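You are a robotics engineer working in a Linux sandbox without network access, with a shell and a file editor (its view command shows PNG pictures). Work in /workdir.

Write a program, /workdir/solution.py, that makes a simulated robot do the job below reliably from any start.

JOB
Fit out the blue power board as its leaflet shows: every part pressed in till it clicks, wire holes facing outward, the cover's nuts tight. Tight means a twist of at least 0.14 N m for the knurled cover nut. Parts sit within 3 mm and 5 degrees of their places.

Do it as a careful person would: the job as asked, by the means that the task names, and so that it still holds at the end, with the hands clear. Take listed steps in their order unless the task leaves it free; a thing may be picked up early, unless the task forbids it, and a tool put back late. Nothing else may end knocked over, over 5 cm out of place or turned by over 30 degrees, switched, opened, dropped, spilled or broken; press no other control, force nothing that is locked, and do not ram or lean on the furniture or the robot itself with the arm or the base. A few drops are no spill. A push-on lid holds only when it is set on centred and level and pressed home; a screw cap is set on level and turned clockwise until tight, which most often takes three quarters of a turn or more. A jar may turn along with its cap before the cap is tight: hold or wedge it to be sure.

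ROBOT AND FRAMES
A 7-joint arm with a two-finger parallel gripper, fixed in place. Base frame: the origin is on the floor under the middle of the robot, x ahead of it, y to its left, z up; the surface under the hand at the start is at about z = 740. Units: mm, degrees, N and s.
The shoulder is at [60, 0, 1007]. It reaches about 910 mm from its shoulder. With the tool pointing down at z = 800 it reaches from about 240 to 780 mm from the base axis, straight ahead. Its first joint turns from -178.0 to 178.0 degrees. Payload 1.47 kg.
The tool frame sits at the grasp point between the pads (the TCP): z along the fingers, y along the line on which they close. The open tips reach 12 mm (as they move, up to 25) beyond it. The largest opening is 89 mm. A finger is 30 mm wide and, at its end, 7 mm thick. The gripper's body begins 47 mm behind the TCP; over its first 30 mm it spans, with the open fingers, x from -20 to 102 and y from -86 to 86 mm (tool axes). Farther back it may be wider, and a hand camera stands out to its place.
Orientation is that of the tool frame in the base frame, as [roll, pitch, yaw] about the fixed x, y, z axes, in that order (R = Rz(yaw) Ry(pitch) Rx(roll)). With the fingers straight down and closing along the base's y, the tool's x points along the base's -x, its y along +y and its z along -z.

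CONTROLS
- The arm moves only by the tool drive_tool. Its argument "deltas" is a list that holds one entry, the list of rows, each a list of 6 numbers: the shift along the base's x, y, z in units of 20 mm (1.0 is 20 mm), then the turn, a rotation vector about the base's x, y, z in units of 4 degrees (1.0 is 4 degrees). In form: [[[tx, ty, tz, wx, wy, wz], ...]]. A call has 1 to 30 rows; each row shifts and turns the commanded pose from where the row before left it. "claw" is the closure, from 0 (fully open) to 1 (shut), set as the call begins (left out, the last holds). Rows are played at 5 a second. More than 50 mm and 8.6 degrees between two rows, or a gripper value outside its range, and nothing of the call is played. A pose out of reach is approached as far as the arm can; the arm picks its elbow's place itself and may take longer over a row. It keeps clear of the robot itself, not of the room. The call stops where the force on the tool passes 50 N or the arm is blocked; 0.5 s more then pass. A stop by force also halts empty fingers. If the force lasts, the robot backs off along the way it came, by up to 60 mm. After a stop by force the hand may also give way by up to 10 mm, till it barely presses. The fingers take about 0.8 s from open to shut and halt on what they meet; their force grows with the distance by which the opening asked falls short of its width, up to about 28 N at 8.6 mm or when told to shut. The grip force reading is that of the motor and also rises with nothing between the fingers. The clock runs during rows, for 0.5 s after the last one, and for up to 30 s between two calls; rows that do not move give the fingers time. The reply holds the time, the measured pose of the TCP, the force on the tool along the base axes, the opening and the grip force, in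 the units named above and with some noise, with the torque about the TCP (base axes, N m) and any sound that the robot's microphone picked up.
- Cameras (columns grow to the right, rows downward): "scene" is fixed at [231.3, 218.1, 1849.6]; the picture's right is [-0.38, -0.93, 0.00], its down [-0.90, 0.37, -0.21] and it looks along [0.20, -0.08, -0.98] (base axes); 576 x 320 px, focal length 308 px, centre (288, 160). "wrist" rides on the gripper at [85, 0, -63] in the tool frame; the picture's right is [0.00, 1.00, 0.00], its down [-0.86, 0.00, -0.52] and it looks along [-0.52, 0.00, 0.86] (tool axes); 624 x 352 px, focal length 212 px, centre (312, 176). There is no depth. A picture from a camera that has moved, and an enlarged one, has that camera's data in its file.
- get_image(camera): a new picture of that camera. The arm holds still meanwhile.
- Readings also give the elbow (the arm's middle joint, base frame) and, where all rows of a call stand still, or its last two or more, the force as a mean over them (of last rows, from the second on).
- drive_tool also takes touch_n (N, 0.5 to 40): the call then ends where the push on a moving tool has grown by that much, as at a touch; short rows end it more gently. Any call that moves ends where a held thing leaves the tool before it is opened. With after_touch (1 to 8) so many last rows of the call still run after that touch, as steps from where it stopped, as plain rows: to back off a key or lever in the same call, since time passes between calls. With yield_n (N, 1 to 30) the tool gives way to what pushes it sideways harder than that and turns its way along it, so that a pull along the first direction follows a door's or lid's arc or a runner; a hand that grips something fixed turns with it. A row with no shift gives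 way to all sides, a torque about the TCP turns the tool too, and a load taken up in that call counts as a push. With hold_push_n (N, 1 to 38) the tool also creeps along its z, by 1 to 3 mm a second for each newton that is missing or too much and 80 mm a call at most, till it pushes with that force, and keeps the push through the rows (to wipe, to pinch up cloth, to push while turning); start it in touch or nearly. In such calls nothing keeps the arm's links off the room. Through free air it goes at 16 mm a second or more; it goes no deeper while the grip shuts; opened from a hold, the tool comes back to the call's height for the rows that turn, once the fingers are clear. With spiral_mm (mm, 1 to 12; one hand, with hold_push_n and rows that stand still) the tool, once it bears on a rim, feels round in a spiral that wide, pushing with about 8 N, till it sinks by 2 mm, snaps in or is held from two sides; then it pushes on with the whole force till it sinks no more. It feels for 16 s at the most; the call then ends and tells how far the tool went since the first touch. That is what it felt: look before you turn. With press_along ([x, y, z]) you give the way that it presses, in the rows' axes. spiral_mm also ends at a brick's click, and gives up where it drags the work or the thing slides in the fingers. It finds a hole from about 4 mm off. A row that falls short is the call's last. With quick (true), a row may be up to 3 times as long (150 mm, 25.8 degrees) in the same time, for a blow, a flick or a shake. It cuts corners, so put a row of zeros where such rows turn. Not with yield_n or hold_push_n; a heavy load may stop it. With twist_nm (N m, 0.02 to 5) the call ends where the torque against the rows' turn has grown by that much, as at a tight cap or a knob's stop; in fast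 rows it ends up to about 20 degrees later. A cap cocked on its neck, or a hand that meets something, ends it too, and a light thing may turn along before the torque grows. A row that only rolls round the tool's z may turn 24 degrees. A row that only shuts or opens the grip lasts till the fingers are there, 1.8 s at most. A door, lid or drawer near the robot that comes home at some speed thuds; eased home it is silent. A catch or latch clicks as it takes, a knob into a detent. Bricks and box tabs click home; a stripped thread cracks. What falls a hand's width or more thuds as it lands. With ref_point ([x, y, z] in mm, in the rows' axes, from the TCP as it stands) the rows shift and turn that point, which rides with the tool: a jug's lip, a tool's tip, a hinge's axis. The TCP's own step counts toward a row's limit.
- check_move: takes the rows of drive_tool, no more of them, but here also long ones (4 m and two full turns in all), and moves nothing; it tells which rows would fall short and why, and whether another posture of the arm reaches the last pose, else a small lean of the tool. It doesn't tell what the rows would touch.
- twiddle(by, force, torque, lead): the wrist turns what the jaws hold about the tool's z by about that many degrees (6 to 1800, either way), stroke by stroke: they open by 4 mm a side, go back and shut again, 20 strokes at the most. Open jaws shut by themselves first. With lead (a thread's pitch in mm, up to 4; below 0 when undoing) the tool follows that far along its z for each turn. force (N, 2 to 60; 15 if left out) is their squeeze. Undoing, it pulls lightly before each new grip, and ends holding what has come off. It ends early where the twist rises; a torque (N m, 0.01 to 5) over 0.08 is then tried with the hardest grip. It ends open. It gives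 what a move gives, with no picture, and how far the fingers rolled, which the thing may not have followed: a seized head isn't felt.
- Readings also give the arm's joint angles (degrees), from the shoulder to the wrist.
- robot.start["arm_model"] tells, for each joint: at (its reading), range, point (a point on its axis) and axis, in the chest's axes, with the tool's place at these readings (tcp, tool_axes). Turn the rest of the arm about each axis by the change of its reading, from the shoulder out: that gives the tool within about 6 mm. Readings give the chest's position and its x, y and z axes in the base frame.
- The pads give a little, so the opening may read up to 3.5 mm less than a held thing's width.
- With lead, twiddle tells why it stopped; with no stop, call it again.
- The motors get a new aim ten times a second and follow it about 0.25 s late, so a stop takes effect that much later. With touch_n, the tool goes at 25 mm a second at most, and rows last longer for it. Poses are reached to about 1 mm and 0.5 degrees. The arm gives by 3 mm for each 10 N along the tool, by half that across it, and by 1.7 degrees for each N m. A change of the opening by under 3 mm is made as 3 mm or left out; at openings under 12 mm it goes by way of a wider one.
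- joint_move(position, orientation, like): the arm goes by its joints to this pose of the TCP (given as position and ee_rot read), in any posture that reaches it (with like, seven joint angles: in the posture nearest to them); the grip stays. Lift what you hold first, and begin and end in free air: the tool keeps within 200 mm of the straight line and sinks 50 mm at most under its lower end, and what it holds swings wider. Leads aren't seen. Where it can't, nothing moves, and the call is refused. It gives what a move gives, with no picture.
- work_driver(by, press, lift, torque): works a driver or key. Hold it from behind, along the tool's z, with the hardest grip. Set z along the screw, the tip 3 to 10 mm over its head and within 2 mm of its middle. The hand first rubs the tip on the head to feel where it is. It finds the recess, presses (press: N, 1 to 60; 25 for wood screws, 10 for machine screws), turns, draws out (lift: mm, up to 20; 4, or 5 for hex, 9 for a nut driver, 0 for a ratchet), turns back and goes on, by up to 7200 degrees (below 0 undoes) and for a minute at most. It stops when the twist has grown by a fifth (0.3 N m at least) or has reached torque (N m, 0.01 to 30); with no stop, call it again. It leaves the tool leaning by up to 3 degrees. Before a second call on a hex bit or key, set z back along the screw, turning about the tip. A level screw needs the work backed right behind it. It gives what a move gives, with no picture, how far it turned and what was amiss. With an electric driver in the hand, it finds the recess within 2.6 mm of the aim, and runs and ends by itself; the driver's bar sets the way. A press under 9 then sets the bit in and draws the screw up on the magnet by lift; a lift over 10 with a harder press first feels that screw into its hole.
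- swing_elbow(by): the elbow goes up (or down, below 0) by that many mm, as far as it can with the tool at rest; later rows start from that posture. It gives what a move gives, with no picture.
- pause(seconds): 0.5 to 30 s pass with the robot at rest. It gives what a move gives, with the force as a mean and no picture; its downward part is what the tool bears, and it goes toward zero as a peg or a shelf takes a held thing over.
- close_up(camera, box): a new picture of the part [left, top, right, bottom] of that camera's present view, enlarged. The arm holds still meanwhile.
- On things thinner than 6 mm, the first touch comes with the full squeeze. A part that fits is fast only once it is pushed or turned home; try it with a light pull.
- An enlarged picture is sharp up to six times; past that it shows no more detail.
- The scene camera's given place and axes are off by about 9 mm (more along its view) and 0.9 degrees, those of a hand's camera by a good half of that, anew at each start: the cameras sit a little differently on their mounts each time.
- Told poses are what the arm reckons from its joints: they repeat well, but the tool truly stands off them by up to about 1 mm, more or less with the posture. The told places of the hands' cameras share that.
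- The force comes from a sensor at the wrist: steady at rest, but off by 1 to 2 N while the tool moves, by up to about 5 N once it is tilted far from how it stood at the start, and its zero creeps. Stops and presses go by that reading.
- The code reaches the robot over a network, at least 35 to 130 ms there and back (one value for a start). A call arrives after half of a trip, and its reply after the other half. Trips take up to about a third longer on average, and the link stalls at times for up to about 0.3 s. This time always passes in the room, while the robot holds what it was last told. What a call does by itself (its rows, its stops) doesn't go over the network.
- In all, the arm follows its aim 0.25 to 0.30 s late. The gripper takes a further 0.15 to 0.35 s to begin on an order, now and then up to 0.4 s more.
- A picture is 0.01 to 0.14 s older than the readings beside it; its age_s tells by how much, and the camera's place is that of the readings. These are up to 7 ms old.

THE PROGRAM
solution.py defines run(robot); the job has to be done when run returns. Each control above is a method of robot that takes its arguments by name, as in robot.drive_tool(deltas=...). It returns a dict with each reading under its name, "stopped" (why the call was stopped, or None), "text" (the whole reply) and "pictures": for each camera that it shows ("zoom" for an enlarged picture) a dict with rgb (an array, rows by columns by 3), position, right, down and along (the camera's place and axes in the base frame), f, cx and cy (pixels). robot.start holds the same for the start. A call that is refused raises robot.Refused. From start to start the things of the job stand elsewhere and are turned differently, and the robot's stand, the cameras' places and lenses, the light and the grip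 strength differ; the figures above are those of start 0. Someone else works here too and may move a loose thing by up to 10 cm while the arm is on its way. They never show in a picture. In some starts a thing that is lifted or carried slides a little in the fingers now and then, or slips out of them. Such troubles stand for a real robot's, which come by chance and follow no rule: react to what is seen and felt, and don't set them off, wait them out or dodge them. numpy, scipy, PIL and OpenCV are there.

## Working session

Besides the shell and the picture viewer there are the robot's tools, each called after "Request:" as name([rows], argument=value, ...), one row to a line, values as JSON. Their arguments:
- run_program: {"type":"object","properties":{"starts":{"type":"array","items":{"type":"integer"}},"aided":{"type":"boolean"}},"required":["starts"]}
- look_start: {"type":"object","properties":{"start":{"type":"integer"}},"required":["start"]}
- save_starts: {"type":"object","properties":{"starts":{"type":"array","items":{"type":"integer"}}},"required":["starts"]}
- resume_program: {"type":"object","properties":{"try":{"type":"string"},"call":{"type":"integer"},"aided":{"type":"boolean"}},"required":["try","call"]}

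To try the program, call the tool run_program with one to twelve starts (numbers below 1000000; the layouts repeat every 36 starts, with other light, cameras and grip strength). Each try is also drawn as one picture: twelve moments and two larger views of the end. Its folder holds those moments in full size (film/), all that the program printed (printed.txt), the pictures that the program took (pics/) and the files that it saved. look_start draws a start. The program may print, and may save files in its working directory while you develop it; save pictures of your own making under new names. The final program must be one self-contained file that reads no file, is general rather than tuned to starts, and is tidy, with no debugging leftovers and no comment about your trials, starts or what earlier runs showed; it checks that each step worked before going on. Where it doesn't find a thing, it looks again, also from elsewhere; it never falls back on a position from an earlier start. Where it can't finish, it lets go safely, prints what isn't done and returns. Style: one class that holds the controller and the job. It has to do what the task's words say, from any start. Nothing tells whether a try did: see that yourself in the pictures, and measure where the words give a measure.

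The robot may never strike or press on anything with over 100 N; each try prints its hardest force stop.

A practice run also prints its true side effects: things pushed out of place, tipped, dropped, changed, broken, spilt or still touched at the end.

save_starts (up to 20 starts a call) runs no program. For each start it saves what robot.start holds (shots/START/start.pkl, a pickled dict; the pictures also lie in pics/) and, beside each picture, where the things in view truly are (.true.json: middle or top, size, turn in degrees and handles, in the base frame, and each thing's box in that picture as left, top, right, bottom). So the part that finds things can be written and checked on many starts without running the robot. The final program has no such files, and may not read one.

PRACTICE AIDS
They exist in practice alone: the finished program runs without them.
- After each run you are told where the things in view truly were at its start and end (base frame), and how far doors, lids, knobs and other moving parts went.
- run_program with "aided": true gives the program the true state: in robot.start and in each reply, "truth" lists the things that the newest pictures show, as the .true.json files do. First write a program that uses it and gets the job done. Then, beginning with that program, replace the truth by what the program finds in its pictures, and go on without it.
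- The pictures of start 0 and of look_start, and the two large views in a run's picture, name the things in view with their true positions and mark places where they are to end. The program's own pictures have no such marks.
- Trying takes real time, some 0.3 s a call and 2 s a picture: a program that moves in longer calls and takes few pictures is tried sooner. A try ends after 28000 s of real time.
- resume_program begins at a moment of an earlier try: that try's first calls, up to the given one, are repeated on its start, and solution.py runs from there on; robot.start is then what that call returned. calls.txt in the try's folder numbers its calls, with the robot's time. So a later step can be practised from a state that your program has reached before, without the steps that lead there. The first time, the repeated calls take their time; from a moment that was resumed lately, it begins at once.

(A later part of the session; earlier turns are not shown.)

```bash
cd /workdir; mkdir -p dev; cat > dev/base0.py <<'E'
import numpy as np, pickle
from scipy.spatial.transform import Rotation as Rot
from PIL import Image
def R_of(r): return Rot.from_euler('xyz', r, degrees=True).as_matrix()
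def Rz(a): return Rot.from_euler('z', a, degrees=True).as_matrix()
def Ry(a): return Rot.from_euler('y', a, degrees=True).as_matrix()
def Rx(a): return Rot.from_euler('x', a, degrees=True).as_matrix()
DOWN=np.diag([-1.,1,-1])
CAM=np.array([85.,0,-63])
class B:
    def __init__(s,robot):
        s.r=robot; s.last=robot.start; s.n=0
    def pose(s): return np.array(s.last['position'],float), R_of(s.last['ee_rot'])
    def move(s,p,R=None,step=45,ang=8,**kw):
        p0,R0=s.pose()
        if R is None: R=R0
        d=np.array(p,float)-p0; w=Rot.from_matrix(R@R0.T).as_rotvec(degrees=True)
        n=int(max(1,np.ceil(np.linalg.norm(d)/step),np.ceil(np.linalg.norm(w)/ang)))
        row=list(d/n/20)+list(w/n/4)
        while n>0:
            k=min(n,30); n-=k
            s.last=s.r.drive_tool(deltas=[[row]*k],**kw)
            if s.last['stopped']: print('stopped',s.last['stopped']); break
        return s.last
    def save(s,name,rep):
        for c,p in rep['pictures'].items():
            Image.fromarray(np.asarray(p['rgb'],np.uint8)).save(f'{name}_{c}.png')
            pickle.dump(dict(pic=p,pos=rep.get('position'),rot=rep.get('ee_rot'),truth=rep.get('truth')),open(f'{name}_{c}.pkl','wb'))
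E
cat dev/base0.py > solution.py; cat >> solution.py <<'E'
def run(robot):
    b=B(robot)
    print(robot.start.get('truth'))
    R=Ry(-15)@DOWN
    for i,y in enumerate([-100,20,140]):
        r=b.move(np.array([600,y,1080.])-R@CAM,R)
        print(r['text'], r.keys(), r['pictures'].keys())
        r=robot.get_image(camera='wrist'); b.save(f'leaf{i}',r); print(r['text'])
        r=robot.close_up(camera='wrist',box=[212,20,412,135]); b.save(f'leaf{i}a',r); print(r['text'], r['pictures']['zoom']['rgb'].shape)
        r=robot.close_up(camera='wrist',box=[212,120,412,235]); b.save(f'leaf{i}b',r)
    R=Ry(31.2)@DOWN
    r=b.move(np.array([560,53,960.])-R@CAM,R)
    r=robot.get_image(camera='wrist'); b.save(f'board',r)
    r=robot.close_up(camera='wrist',box=[172,80,452,240]); b.save(f'boarda',r)
    r=robot.close_up(camera='wrist',box=[172,80,312,160]); b.save(f'boardb',r)
    r=robot.close_up(camera='wrist',box=[212,80,312,240]); b.save(f'boardc',r)
    print({k:v for k,v in r['pictures']['zoom'].items() if k!='rgb'}, r['pictures']['zoom']['rgb'].shape)
E
```

```text
(no output)
```

Request:
run_program(starts=[0], aided=true)

```text
start 0: the program ran to its end; ended at 9 s after 17 calls; force stops 0; side effects: none; picture: runs/004_start0/film.png
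truly, at the start (base frame, mm): blue power board middle [545.0, 53.0, 765.0], turned -89.0 degrees; clear fuse cover middle [665.0, 76.0, 747.0], turned -89.0 degrees; black relay middle [540.0, 404.0, 754.0], turned -136.0 degrees; grey relay middle [345.0, 166.0, 754.0], turned -28.0 degrees; yellow relay middle [668.0, 371.0, 754.0], turned 118.0 degrees; teal relay middle [620.0, 232.0, 761.0], turned 169.0 degrees; purple blade fuse middle [356.0, -325.0, 742.0], turned 132.0 degrees; orange blade fuse middle [452.0, -309.0, 742.0], turned -26.0 degrees; brown blade fuse middle [744.0, -298.0, 742.0], turned -75.0 degrees; red blade fuse middle [595.0, -173.0, 756.0], turned -12.0 degrees; blue blade fuse middle [673.0, -306.0, 742.0], turned 130.0 degrees; yellow blade fuse middle [469.0, -217.0, 749.0], turned -178.0 degrees; finned converter module middle [367.0, 362.0, 754.0], turned -167.0 degrees; round alarm buzzer middle [697.0, -76.0, 751.0], turned -34.0 degrees; six pole terminal middle [798.0, -312.0, 747.0], turned -86.0 degrees; two pole terminal middle [645.0, -138.0, 753.0], turned 113.0 degrees
truly, at the end (base frame, mm): blue power board middle [545.0, 53.0, 765.0], turned -89.0 degrees; clear fuse cover middle [665.0, 76.0, 747.0], turned -89.0 degrees; black relay middle [540.0, 404.0, 754.0], turned -136.0 degrees; grey relay middle [345.0, 166.0, 754.0], turned -28.0 degrees; yellow relay middle [668.0, 371.0, 754.0], turned 118.0 degrees; teal relay middle [620.0, 232.0, 761.0], turned 169.0 degrees; red blade fuse middle [595.0, -173.0, 756.0], turned -12.0 degrees; yellow blade fuse middle [469.0, -217.0, 749.0], turned -178.0 degrees; finned converter module middle [367.0, 362.0, 754.0], turned -167.0 degrees; six pole terminal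 middle [798.0, -312.0, 747.0], turned -86.0 degrees; two pole terminal middle [645.0, -138.0, 753.0], turned 113.0 degrees; four pole terminal middle [633.0, -215.0, 753.0], turned 108.0 degrees; three pole terminal middle [722.0, -164.0, 747.0], turned -77.0 degrees; five pole terminal middle [380.0, -76.0, 747.0], turned -160.0 degrees; knurled cover nut middle [438.0, 59.0, 746.0], turned -15.0 degrees; knurled cover nut middle [421.0, -211.0, 746.0], turned 134.0 degrees

clock: 1.8
position: [699.0, -100.6, 1042.2]
ee_rot: [179.9, 14.8, 179.8]
wrist_force: [0.8, -0.6, 0.5]
ft_torque: [0.07, 0.1, 0.01]
grip_width: 88.8
gripper_force: 0.1
joint angles: [-13.4, 22.4, 4.7, 79.8, 0.6, 63.2, 170.7]
elbow: [217.0, -33.1, 1257.9]
joints allow a turn about the tool's z of: [10.0, -360.0]
chest position: [-0.1, -0.2, 1007.1]
chest axes: [[1.0, 0.0001, -0.0001], [-0.0001, 1.0, 0.0001], [0.0001, -0.0001, 1.0]] dict_keys(['stopped', 'text', 'clock', 'position', 'ee_rot', 'wrist_force', 'ft_torque', 'grip_width', 'gripper_force', 'joint angles', 'elbow', "joints allow a turn about the tool's z of", 'chest position', 'chest axes', 'truth', 'pictures']) dict_keys([])
taken
3.06 times; it has an f, cx and cy of its own (352, 624, 3)
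clock: 4.2
position: [697.1, 19.5, 1039.8]
ee_rot: [180.0, 15.3, -179.9]
wrist_force: [0.1, -0.2, -0.3]
ft_torque: [0.01, 0.01, 0.01]
grip_width: 88.8
gripper_force: 0.1
joint angles: [23.8, 21.6, -27.4, 84.2, 11.3, 61.5, 175.1]
elbow: [208.1, 39.1, 1261.9]
joints allow a turn about the tool's z of: [0.0, -360.0]
chest position: [-0.1, -0.1, 1007.1]
chest axes: [[1.0, 0.0, 0.0], [0.0, 1.0, 0.0], [0.0, 0.0, 1.0]] dict_keys(['stopped', 'text', 'clock', 'position', 'ee_rot', 'wrist_force', 'ft_torque', 'grip_width', 'gripper_force', 'joint angles', 'elbow', "joints allow a turn about the tool's z of", 'chest position', 'chest axes', 'truth', 'pictures']) dict_keys([])
taken
3.06 times; it has an f, cx and cy of its own (352, 624, 3)
clock: 6.0
position: [698.1, 141.5, 1041.0]
ee_rot: [-179.8, 14.9, -179.7]
wrist_force: [0.3, 0.5, -0.2]
ft_torque: [-0.06, 0.06, -0.01]
grip_width: 88.8
gripper_force: 0.1
joint angles: [54.1, 36.9, -60.8, 76.1, 32.8, 69.9, 175.3]
elbow: [212.1, 132.9, 1226.0]
joints allow a turn about the tool's z of: [0.0, -360.0]
chest position: [-0.1, 0.1, 1007.1]
chest axes: [[1.0, 0.0002, 0.0], [-0.0002, 1.0, -0.0001], [0.0, 0.0001, 1.0]] dict_keys(['stopped', 'text', 'clock', 'position', 'ee_rot', 'wrist_force', 'ft_torque', 'grip_width', 'gripper_force', 'joint angles', 'elbow', "joints allow a turn about the tool's z of", 'chest position', 'chest axes', 'truth', 'pictures']) dict_keys([])
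taken
3.06 times; it has an f, cx and cy of its own (352, 624, 3)
{'position': array([560.3,  51.9, 960.7]), 'right': array([5.e-04, 1.e+00, 1.e-04]), 'down': array([ 1.e+00, -5.e-04, -2.e-04]), 'along': array([-2.e-04,  1.e-04, -1.e+00]), 'f': 466.7, 'cx': 422.0, 'cy': 211.2, 'age_s': 0.092} (352, 624, 3)
```

```bash
cd /workdir; ls -R runs/004_start0 | head -80; cat runs/004_start0/calls.txt
```

```text
runs/004_start0:
board_wrist.pkl
board_wrist.png
boarda_zoom.pkl
boarda_zoom.png
boardb_zoom.pkl
boardb_zoom.png
boardc_zoom.pkl
boardc_zoom.png
calls.txt
film
film.png
leaf0_wrist.pkl
leaf0_wrist.png
leaf0a_zoom.pkl
leaf0a_zoom.png
leaf0b_zoom.pkl
leaf0b_zoom.png
leaf1_wrist.pkl
leaf1_wrist.png
leaf1a_zoom.pkl
leaf1a_zoom.png
leaf1b_zoom.pkl
leaf1b_zoom.png
leaf2_wrist.pkl
leaf2_wrist.png
leaf2a_zoom.pkl
leaf2a_zoom.png
leaf2b_zoom.pkl
leaf2b_zoom.png
pics
printed.txt
solution.py

runs/004_start0/film:
00_0s.png
01_0s.png
02_0s.png
03_6s.png
04_6s.png
05_6s.png
06_6s.png
07_6s.png
08_6s.png
09_9s.png
10_9s.png
11_9s.png

runs/004_start0/pics:
000_scene.json
000_scene.png
000_wrist.json
000_wrist.png
002_wrist.json
002_wrist.png
003_zoom.json
003_zoom.png
004_zoom.json
004_zoom.png
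006_wrist.json
006_wrist.png
007_zoom.json
007_zoom.png
008_zoom.json
008_zoom.png
011_wrist.json
011_wrist.png
012_zoom.json
012_zoom.png
013_zoom.json
013_zoom.png
015_wrist.json
015_wrist.png
016_zoom.json
016_zoom.png
017_zoom.json
017_zoom.png
018_zoom.json
018_zoom.png
1 1.8 s drive_tool
2 1.8 s get_image
3 2.0 s close_up
4 2.1 s close_up
5 4.2 s drive_tool
6 4.2 s get_image
7 4.4 s close_up
8 4.6 s close_up
9 6.0 s drive_tool
10 6.0 s get_image
11 6.2 s close_up
12 6.4 s close_up
13 8.2 s drive_tool
14 8.3 s get_image
15 8.5 s close_up
16 8.6 s close_up
17 8.8 s close_up
```

View /workdir/runs/004_start0/film.png

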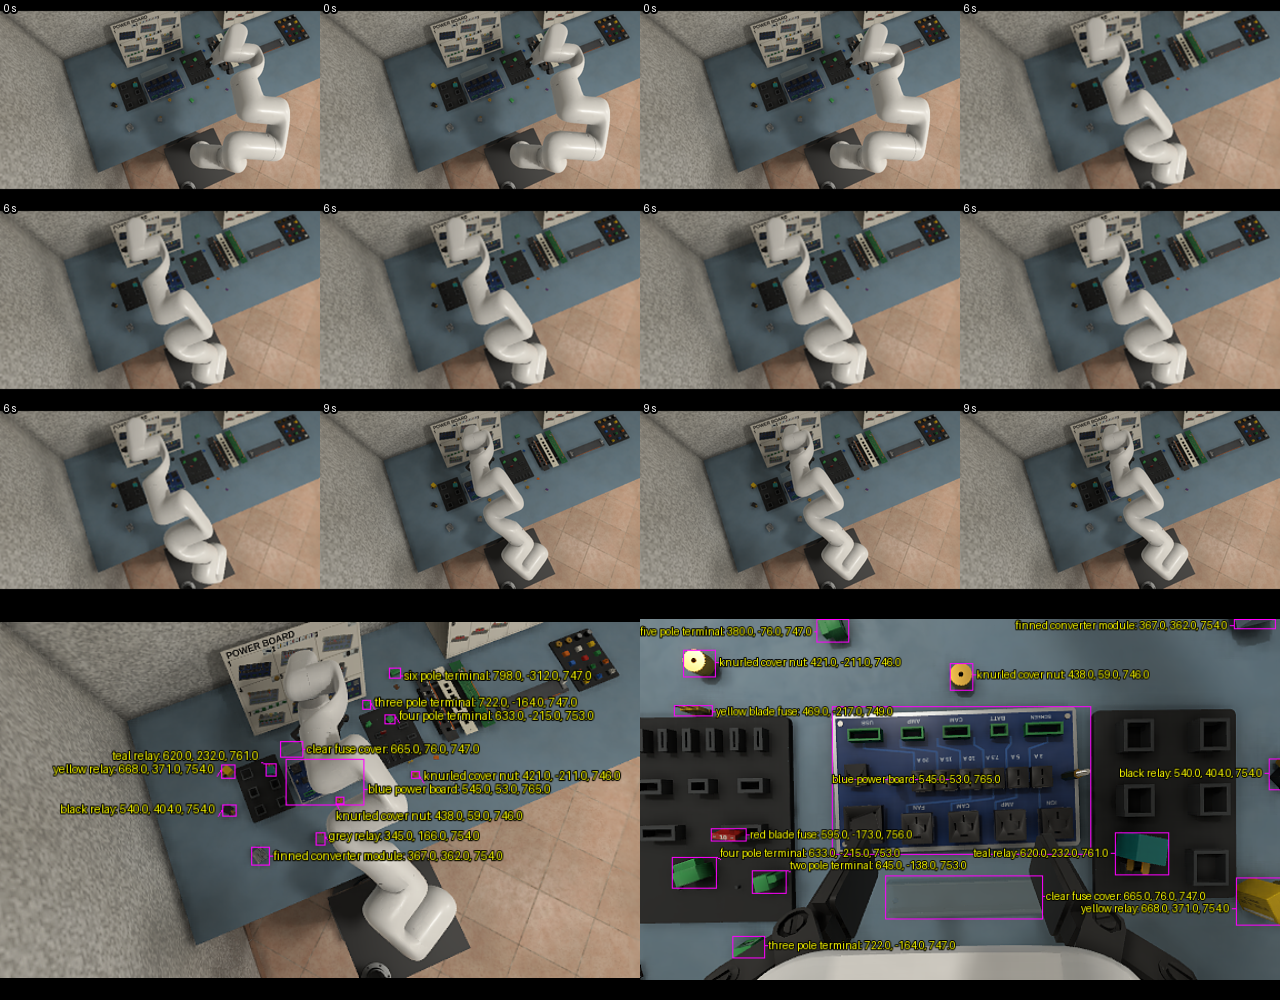

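```bash
cd /workdir; python3 - <<'E'
from PIL import Image
d='runs/004_start0/'
M=Image.new('RGB',(624*3,352*3))
for i in range(3):
  for j,n in enumerate([f'leaf{i}b_zoom',f'leaf{i}a_zoom',f'leaf{i}_wrist']):
    M.paste(Image.open(d+n+'.png').rotate(180),((2-i)*624,j*352))
M.save('pics/leaf.png')
M=Image.new('RGB',(624*2,352*2))
for j,n in enumerate(['board_wrist','boarda_zoom','boardb_zoom','boardc_zoom']):
    M.paste(Image.open(d+n+'.png').rotate(180),((j%2)*624,j//2*352))
M.save('pics/board.png')
E
```

```text
(no output)
```

View /workdir/pics/leaf.png

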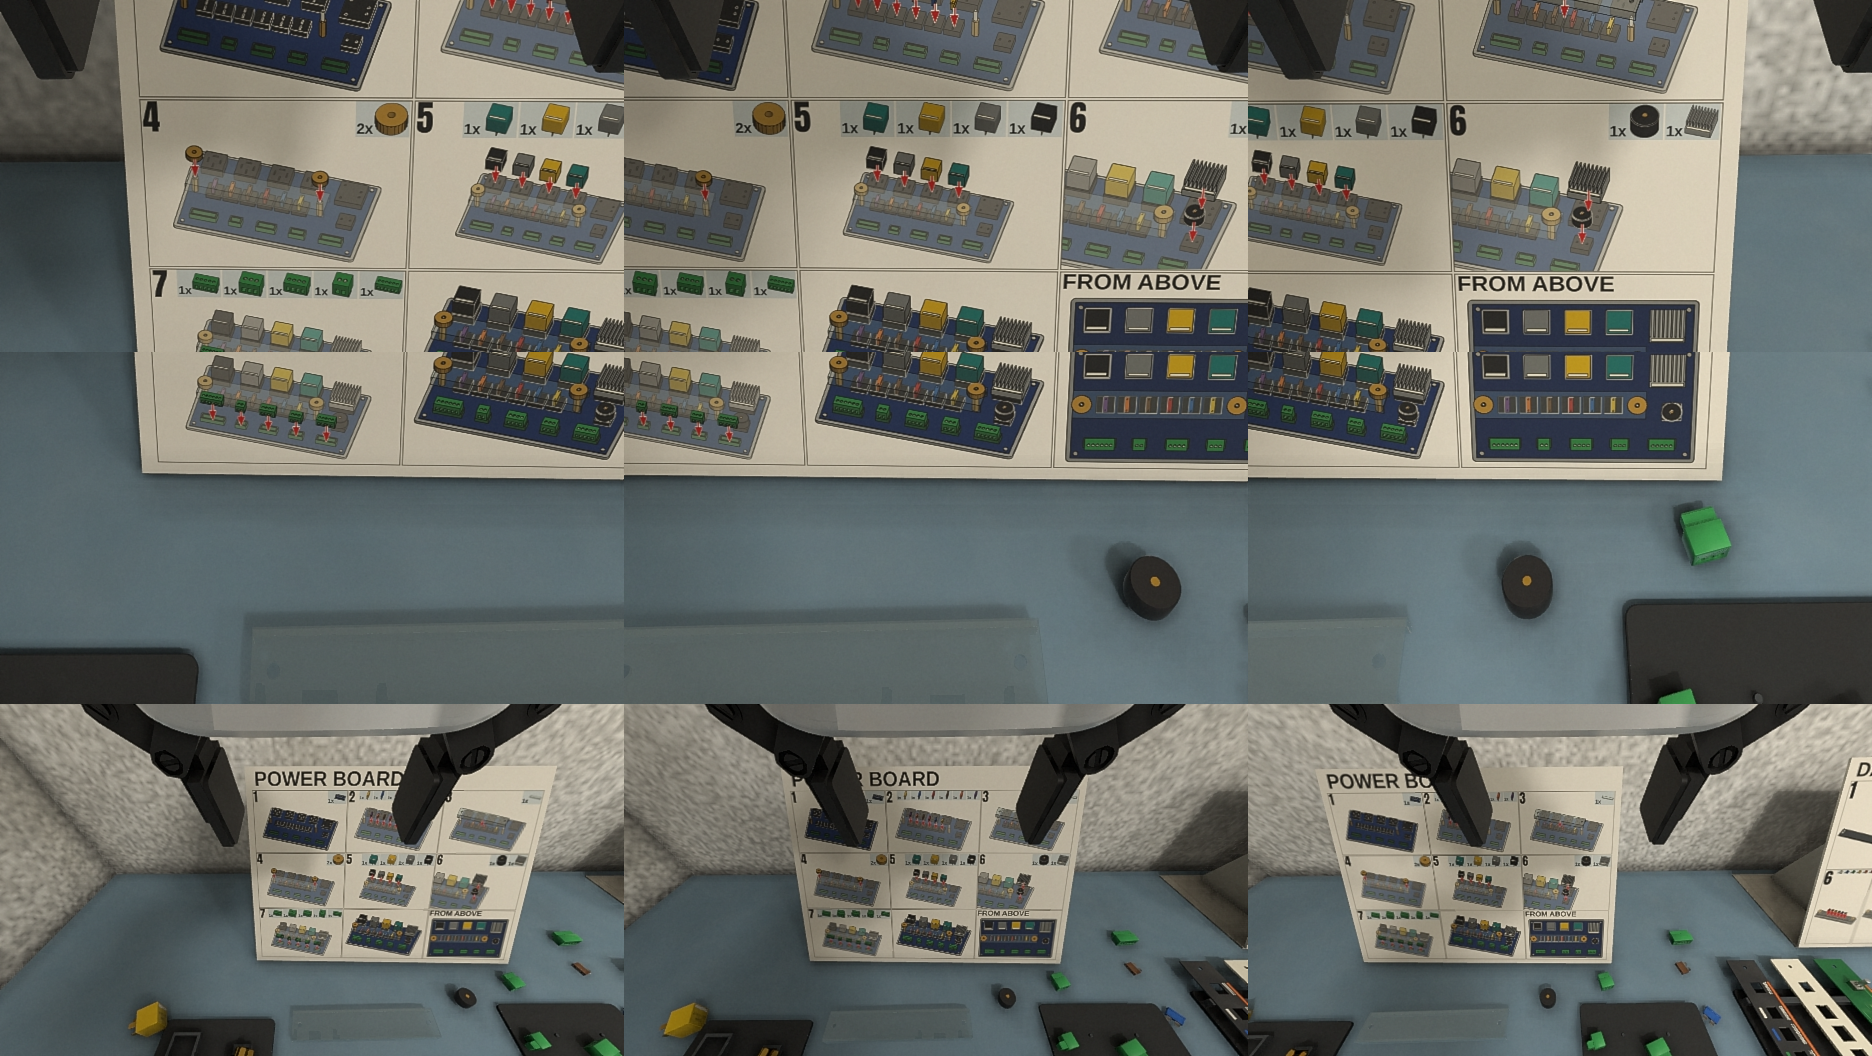

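View /workdir/pics/board.png

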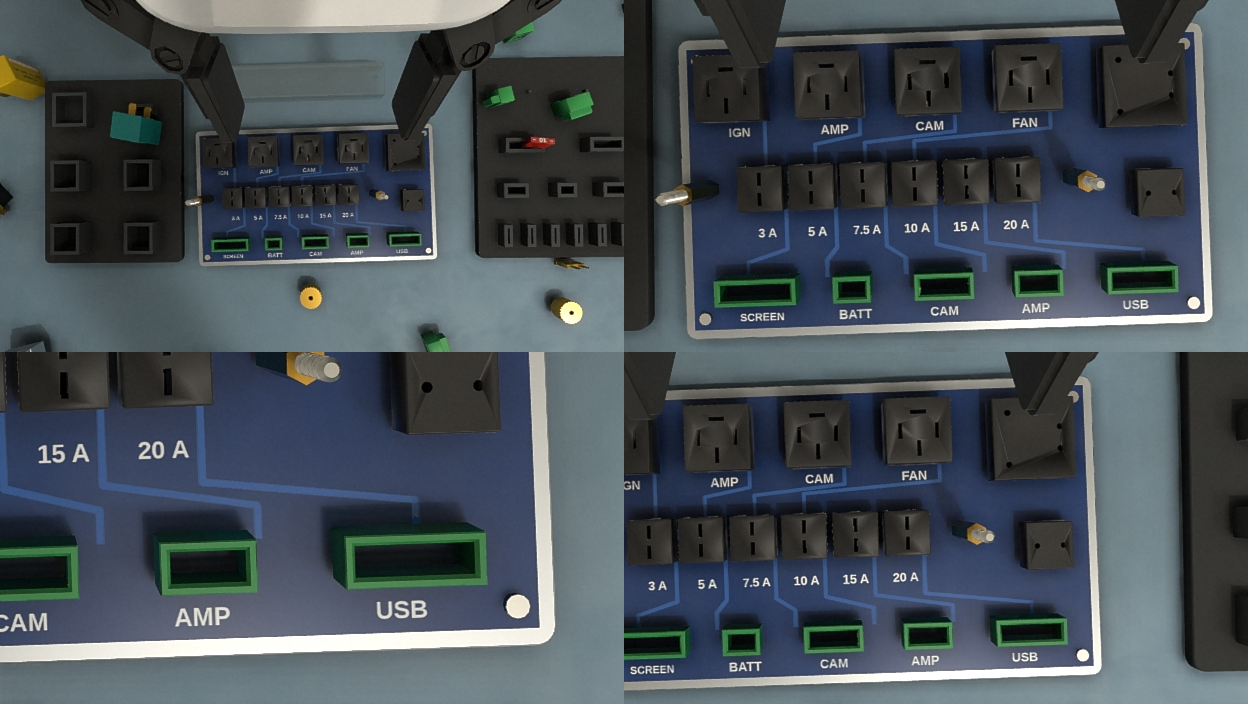

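```bash
cd /workdir; python3 -c "import torch" ; python3 -c "import mujoco"; python3 -c "import numba"; python3 -c "import matplotlib; print(matplotlib.__version__)"; pip list 2>/dev/null | head -40; which gcc g++ cc; python3 --version
cat >> dev/base0.py <<'E'
def proj(pic,P):
    d=np.asarray(P,float)-pic['position']; z=d@pic['along']
    return np.stack([pic['cx']+pic['f']*(d@pic['right'])/z, pic['cy']+pic['f']*(d@pic['down'])/z],-1)
def wristpic(b):
    p,R=b.pose()
    return dict(position=p+R@CAM,right=R@[0,1,0],down=R@[-0.856,0,-0.517],along=R@[-0.517,0,0.856],f=212.1,cx=312,cy=176)
def zoom(b,P,z,name):
    u,v=proj(wristpic(b),P); w,h=624/z/2,352/z/2
    u=np.clip(u,w,624-w); v=np.clip(v,h,352-h)
    r=b.r.close_up(camera='wrist',box=[int(u-w),int(v-h),int(u+w),int(v+h)]); b.save(name,r); return r
E
cat dev/base0.py > solution.py; cat >> solution.py <<'E'
def run(robot):
    b=B(robot)
    # leaflet
    R=Ry(-15)@DOWN
    for j,z in enumerate([1130,1040,960]):
      for i,y in enumerate([-105,20,140]):
        x=[690,650,610][j]
        r=b.move(np.array([x,y,z])-R@CAM,R)
        r=robot.close_up(camera='wrist',box=[212,110,412,222]); b.save(f'leaf{j}{i}',r)
    b.move([500,-100,950],DOWN)
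    R=Rz(180)@DOWN
    b.last=robot.joint_move(position=[450,0,950],orientation=[180,0,0],like=[0,0,0,100,0,80,0]); print(b.last['text'])
    for nm,P in [('grey',[345,166,754]),('mod',[367,362,754]),('five',[380,-76,747]),('nut',[438,59,746]),('orange',[452,-309,742]),('purple',[356,-325,742])]:
        for k,a in enumerate([-100,0,100]):
            R=Rz(180+a)@DOWN
            r=b.move([P[0],P[1],P[2]+70],R)
            print(nm,a,r['position'],r['ee_rot'],r['joint angles'])
            zoom(b,P,5 if nm in('grey','mod') else 6,f'{nm}{k}')
        b.move([P[0],P[1],P[2]+120],Rz(180)@DOWN)
    b.move([400,-150,900],Rz(180)@DOWN)
    for c in [0,0.5,0.8,1.0]:
        b.last=robot.drive_tool(deltas=[[[0]*6]*5],claw=c); print(b.last['text'])
        r=robot.close_up(camera='wrist',box=[156,170,468,346]); b.save(f'fing{c}',r)
    r=robot.close_up(camera='wrist',box=[250,200,374,270]); b.save(f'fingz',r)
E
```

```text
Python 3.13.15Traceback (most recent call last):
  File "<string>", line 1, in <module>
    import torch
ModuleNotFoundError: No module named 'torch'
Traceback (most recent call last):
  File "<string>", line 1, in <module>
    import numba
ModuleNotFoundError: No module named 'numba'
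Traceback (most recent call last):
  File "<string>", line 1, in <module>
    import matplotlib; print(matplotlib.__version__)
    ^^^^^^^^^^^^^^^^^
ModuleNotFoundError: No module named 'matplotlib'
which: no gcc in (/usr/local/sbin:/usr/local/bin:/usr/sbin:/usr/bin:/sbin:/bin)
which: no g++ in (/usr/local/sbin:/usr/local/bin:/usr/sbin:/usr/bin:/sbin:/bin)
which: no cc in (/usr/local/sbin:/usr/local/bin:/usr/sbin:/usr/bin:/sbin:/bin)
```

Request:
run_program(starts=[0])

```text
start 0: the program ran to its end; ended at 115 s after 72 calls; force stops 0; side effects: none; picture: runs/005_start0/film.png
truly, at the start (base frame, mm): blue power board middle [545.0, 53.0, 765.0], turned -89.0 degrees; clear fuse cover middle [665.0, 76.0, 747.0], turned -89.0 degrees; black relay middle [540.0, 404.0, 754.0], turned -136.0 degrees; grey relay middle [345.0, 166.0, 754.0], turned -28.0 degrees; yellow relay middle [668.0, 371.0, 754.0], turned 118.0 degrees; teal relay middle [620.0, 232.0, 761.0], turned 169.0 degrees; purple blade fuse middle [356.0, -325.0, 742.0], turned 132.0 degrees; orange blade fuse middle [452.0, -309.0, 742.0], turned -26.0 degrees; brown blade fuse middle [744.0, -298.0, 742.0], turned -75.0 degrees; red blade fuse middle [595.0, -173.0, 756.0], turned -12.0 degrees; blue blade fuse middle [673.0, -306.0, 742.0], turned 130.0 degrees; yellow blade fuse middle [469.0, -217.0, 749.0], turned -178.0 degrees; finned converter module middle [367.0, 362.0, 754.0], turned -167.0 degrees; round alarm buzzer middle [697.0, -76.0, 751.0], turned -34.0 degrees; six pole terminal middle [798.0, -312.0, 747.0], turned -86.0 degrees; two pole terminal middle [645.0, -138.0, 753.0], turned 113.0 degrees
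truly, at the end (base frame, mm): blue power board middle [545.0, 53.0, 765.0], turned -89.0 degrees; clear fuse cover middle [665.0, 76.0, 747.0], turned -89.0 degrees; black relay middle [540.0, 404.0, 754.0], turned -136.0 degrees; grey relay middle [345.0, 166.0, 754.0], turned -28.0 degrees; yellow relay middle [668.0, 371.0, 754.0], turned 118.0 degrees; teal relay middle [620.0, 232.0, 761.0], turned 169.0 degrees; purple blade fuse middle [356.0, -325.0, 742.0], turned 132.0 degrees; orange blade fuse middle [452.0, -309.0, 742.0], turned -26.0 degrees; yellow blade fuse middle [469.0, -217.0, 749.0], turned -178.0 degrees; finned converter module middle [367.0, 362.0, 754.0], turned -167.0 degrees; round alarm buzzer middle [697.0, -76.0, 751.0], turned -34.0 degrees; six pole terminal middle [798.0, -312.0, 747.0], turned -86.0 degrees; four pole terminal middle [633.0, -215.0, 753.0], turned 108.0 degrees; three pole terminal middle [722.0, -164.0, 747.0], turned -77.0 degrees; five pole terminal middle [326.0, -64.0, 747.0], turned -161.0 degrees; knurled cover nut middle [438.0, 59.0, 746.0], turned -15.0 degrees
4, 59.5, 816.3] [-179.6, 0.0, 100.0] [-30.8, -0.7, 39.8, 145.7, 0.9, 35.2, -91.7]
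orange -100 [452.7, -309.3, 812.1] [179.8, 0.3, -100.0] [-60.5, 20.1, 23.0, 120.4, -11.4, 41.8, 69.8]
orange 0 [451.4, -309.4, 812.3] [180.0, 0.0, 0.2] [-77.6, 23.9, 40.8, 120.4, -22.6, 43.4, -22.6]
orange 100 [451.5, -309.1, 812.7] [-179.9, 0.0, 100.0] [-93.0, 33.1, 58.7, 119.0, -38.2, 49.2, -111.9]
purple -100 [356.0, -324.7, 812.3] [179.9, 0.0, -100.0] [-74.9, 10.1, 27.1, 134.4, -7.9, 37.0, 58.2]
purple 0 [356.5, -325.0, 812.5] [179.9, -0.2, 0.5] [-91.0, 12.3, 43.1, 134.3, -13.7, 37.3, -38.1]
purple 100 [356.5, -325.7, 812.1] [179.8, 0.1, 99.8] [-107.7, 18.3, 59.8, 133.6, -25.0, 39.5, -129.3]
clock: 108.1
position: [399.7, -148.9, 899.5]
ee_rot: [-179.9, -0.2, 0.0]
wrist_force: [-0.3, 0.4, 0.1]
mean force: [-0.15, 0.52, -0.04]
ft_torque: [-0.06, -0.04, -0.01]
grip_width: 88.8
gripper_force: 0.0
joint angles: [-81.3, -24.3, 55.2, 142.3, 24.8, 54.7, -43.4]
elbow: [87.9, 99.0, 1286.0]
joints allow a turn about the tool's z of: [250.0, -140.0]
chest position: [-0.1, -0.1, 1007.1]
chest axes: [[1.0, 0.0, 0.0], [0.0, 1.0, 0.0], [0.0, 0.0, 1.0]]
clock: 110.6
position: [399.7, -148.9, 899.4]
ee_rot: [-179.8, -0.2, 0.0]
wrist_force: [-0.2, 0.4, 0.0]
mean force: [-0.19, 0.41, 0.05]
ft_torque: [-0.08, -0.02, -0.01]
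grip_width: 44.8
gripper_force: 0.0
joint angles: [-81.3, -24.3, 55.3, 142.3, 24.8, 54.7, -43.4]
elbow: [88.9, 99.0, 1286.0]
joints allow a turn about the tool's z of: [250.0, -140.0]
chest position: [-0.1, -0.1, 1007.1]
chest axes: [[1.0, 0.0, 0.0], [0.0, 1.0, 0.0], [0.0, 0.0, 1.0]]
clock: 113.0
position: [399.7, -148.9, 899.4]
ee_rot: [-179.8, -0.2, 0.0]
wrist_force: [0.0, 0.5, 0.1]
mean force: [-0.17, 0.43, 0.07]
ft_torque: [-0.09, -0.01, -0.01]
grip_width: 17.6
gripper_force: 0.1
joint angles: [-81.3, -24.3, 55.3, 142.3, 24.8, 54.7, -43.4]
elbow: [88.9, 99.0, 1286.0]
joints allow a turn about the tool's z of: [250.0, -140.0]
chest position: [-0.1, -0.1, 1007.1]
chest axes: [[1.0, 0.0, 0.0], [0.0, 1.0, 0.0], [0.0, 0.0, 1.0]]
clock: 115.1
position: [399.7, -148.9, 899.4]
ee_rot: [-179.8, -0.2, 0.0]
wrist_force: [-0.3, 0.4, 0.1]
mean force: [-0.2, 0.41, 0.06]
ft_torque: [-0.08, -0.04, -0.01]
grip_width: 0.0
gripper_force: 22.6
joint angles: [-81.3, -24.3, 55.3, 142.3, 24.8, 54.7, -43.4]
elbow: [88.9, 99.0, 1286.0]
joints allow a turn about the tool's z of: [250.0, -140.0]
chest position: [-0.1, -0.1, 1007.1]
chest axes: [[1.0, 0.0, 0.0], [0.0, 1.0, 0.0], [0.0, 0.0, 1.0]]
```

```bash
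cd /workdir; python3 -c "import mujoco; print(mujoco.__version__)"; head -40 runs/005_start0/printed.txt; cat runs/005_start0/calls.txt | head -40 | tr '\n' ';'; python3 - <<'E'
from PIL import Image
d='runs/005_start0/'
M=Image.new('RGB',(624*3,352*3))
for i in range(3):
  for j in range(3):
    M.paste(Image.open(d+f'leaf{j}{i}_zoom.png').rotate(180),((2-i)*624,j*352))
M.save('pics/leaf.png')
for q,L in enumerate([['grey','mod','five'],['nut','orange','purple']]):
  M=Image.new('RGB',(624*3,352*3))
  for j,n in enumerate(L):
    for i in range(3):
      M.paste(Image.open(d+f'{n}{i}_zoom.png').rotate(180),(i*624,j*352))
  M.save(f'pics/p{q}.png')
M=Image.new('RGB',(624*2,352*2))
for j,n in enumerate(['fing0','fing0.5','fing0.8','fingz']):
    M.paste(Image.open(d+n+'_zoom.png').rotate(180),((j%2)*624,j//2*352))
M.save('pics/fing.png')
E
```

```text
3.10.0
clock: 23.9
position: [450.1, -0.4, 950.4]
ee_rot: [180.0, -0.2, -0.1]
wrist_force: [-0.2, 0.6, -0.2]
ft_torque: [-0.09, -0.02, 0.0]
grip_width: 88.8
gripper_force: 0.0
joint angles: [0.2, -14.3, -0.2, 134.7, -0.1, 59.3, 0.1]
elbow: [38.9, 0.2, 1304.0]
chest position: [-0.1, -0.1, 1007.1]
chest axes: [[1.0, 0.0, 0.0], [0.0, 1.0, 0.0], [0.0, 0.0, 1.0]]
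grey -100 [344.3, 166.2, 824.1] [-179.9, 0.0, -99.9] [-0.8, -13.9, 32.8, 156.2, 12.7, 36.2, 120.9]
grey 0 [346.4, 166.4, 824.0] [180.0, 0.0, 0.1] [12.4, -12.1, 18.7, 155.9, 6.5, 35.7, 25.3]
grey 100 [345.2, 166.4, 824.1] [179.8, 0.1, 100.1] [24.6, -11.9, 6.0, 156.3, 1.9, 35.3, -71.2]
mod -100 [366.7, 361.2, 823.5] [179.7, 0.4, -100.2] [17.5, 15.2, 32.5, 126.6, -11.8, 40.9, 158.2]
mod 0 [367.4, 363.0, 823.9] [-179.8, 0.0, 0.3] [0.5, 20.4, 50.4, 125.6, -22.8, 43.3, 65.9]
mod 100 [366.4, 361.7, 823.8] [179.9, -0.3, 99.8] [-14.4, 31.3, 67.3, 124.5, -39.0, 49.2, -22.6]
five -100 [380.3, -76.2, 815.8] [179.7, 0.5, -100.3] [-44.4, -11.9, 32.4, 156.2, 12.0, 34.8, 77.7]
five 0 [379.6, -76.0, 817.0] [-179.9, -0.3, 0.5] [-29.5, -11.3, 17.0, 156.9, 6.2, 33.8, -18.6]
five 100 [380.2, -74.8, 816.7] [180.0, -0.2, 100.0] [-19.9, -10.7, 7.0, 156.6, 2.7, 34.1, -115.3]
nut -100 [438.7, 59.6, 816.5] [179.7, 0.0, -99.8] [-40.1, -1.1, 49.1, 145.8, 1.5, 35.1, 107.6]
nut 0 [437.2, 59.2, 815.9] [-179.9, 0.3, 0.0] [-35.1, -1.1, 44.0, 146.1, 1.6, 35.0, 7.6]
nut 100 [438.4, 59.5, 816.3] [-179.6, 0.0, 100.0] [-30.8, -0.7, 39.8, 145.7, 0.9, 35.2, -91.7]
orange -100 [452.7, -309.3, 812.1] [179.8, 0.3, -100.0] [-60.5, 20.1, 23.0, 120.4, -11.4, 41.8, 69.8]
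orange 0 [451.4, -309.4, 812.3] [180.0, 0.0, 0.2] [-77.6, 23.9, 40.8, 120.4, -22.6, 43.4, -22.6]
orange 100 [451.5, -309.1, 812.7] [-179.9, 0.0, 100.0] [-93.0, 33.1, 58.7, 119.0, -38.2, 49.2, -111.9]
purple -100 [356.0, -324.7, 812.3] [179.9, 0.0, -100.0] [-74.9, 10.1, 27.1, 134.4, -7.9, 37.0, 58.2]
purple 0 [356.5, -325.0, 812.5] [179.9, -0.2, 0.5] [-91.0, 12.3, 43.1, 134.3, -13.7, 37.3, -38.1]
purple 100 [356.5, -325.7, 812.1] [179.8, 0.1, 99.8] [-107.7, 18.3, 59.8, 133.6, -25.0, 39.5, -129.3]
clock: 108.1
position: [399.7, -148.9, 899.5]
ee_rot: [-179.9, -0.2, 0.0]
wrist_force: [-0.3, 0.4, 0.1]
mean force: [-0.15, 0.52, -0.04]
ft_torque: [-0.06, -0.04, -0.01]
grip_width: 88.8
gripper_force: 0.0
joint angles: [-81.3, -24.3, 55.2, 142.3, 24.8, 54.7, -43.4]
elbow: [87.9, 99.0, 1286.0]
joints allow a turn about the tool's z of: [250.0, -140.0]
1 2.5 s drive_tool;2 2.5 s close_up;3 3.6 s drive_tool;4 3.8 s close_up;5 5.5 s drive_tool;6 5.5 s close_up;7 7.1 s drive_tool;8 7.2 s close_up;9 9.3 s drive_tool;10 9.3 s close_up;11 10.8 s drive_tool;12 10.8 s close_up;13 13.5 s drive_tool;14 13.5 s close_up;15 14.8 s drive_tool;16 14.9 s close_up;17 17.0 s drive_tool;18 17.0 s close_up;19 19.3 s drive_tool;20 23.9 s joint_move;21 27.0 s drive_tool;22 27.1 s close_up;23 30.4 s drive_tool;24 30.4 s close_up;25 33.8 s drive_tool;26 33.8 s close_up;27 37.1 s drive_tool;28 40.3 s drive_tool;29 40.3 s close_up;30 43.6 s drive_tool;31 43.7 s close_up;32 47.0 s drive_tool;33 47.0 s close_up;34 50.3 s drive_tool;35 53.5 s drive_tool;36 53.5 s close_up;37 56.8 s drive_tool;38 56.9 s close_up;39 60.2 s drive_tool;40 60.2 s close_up;
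```

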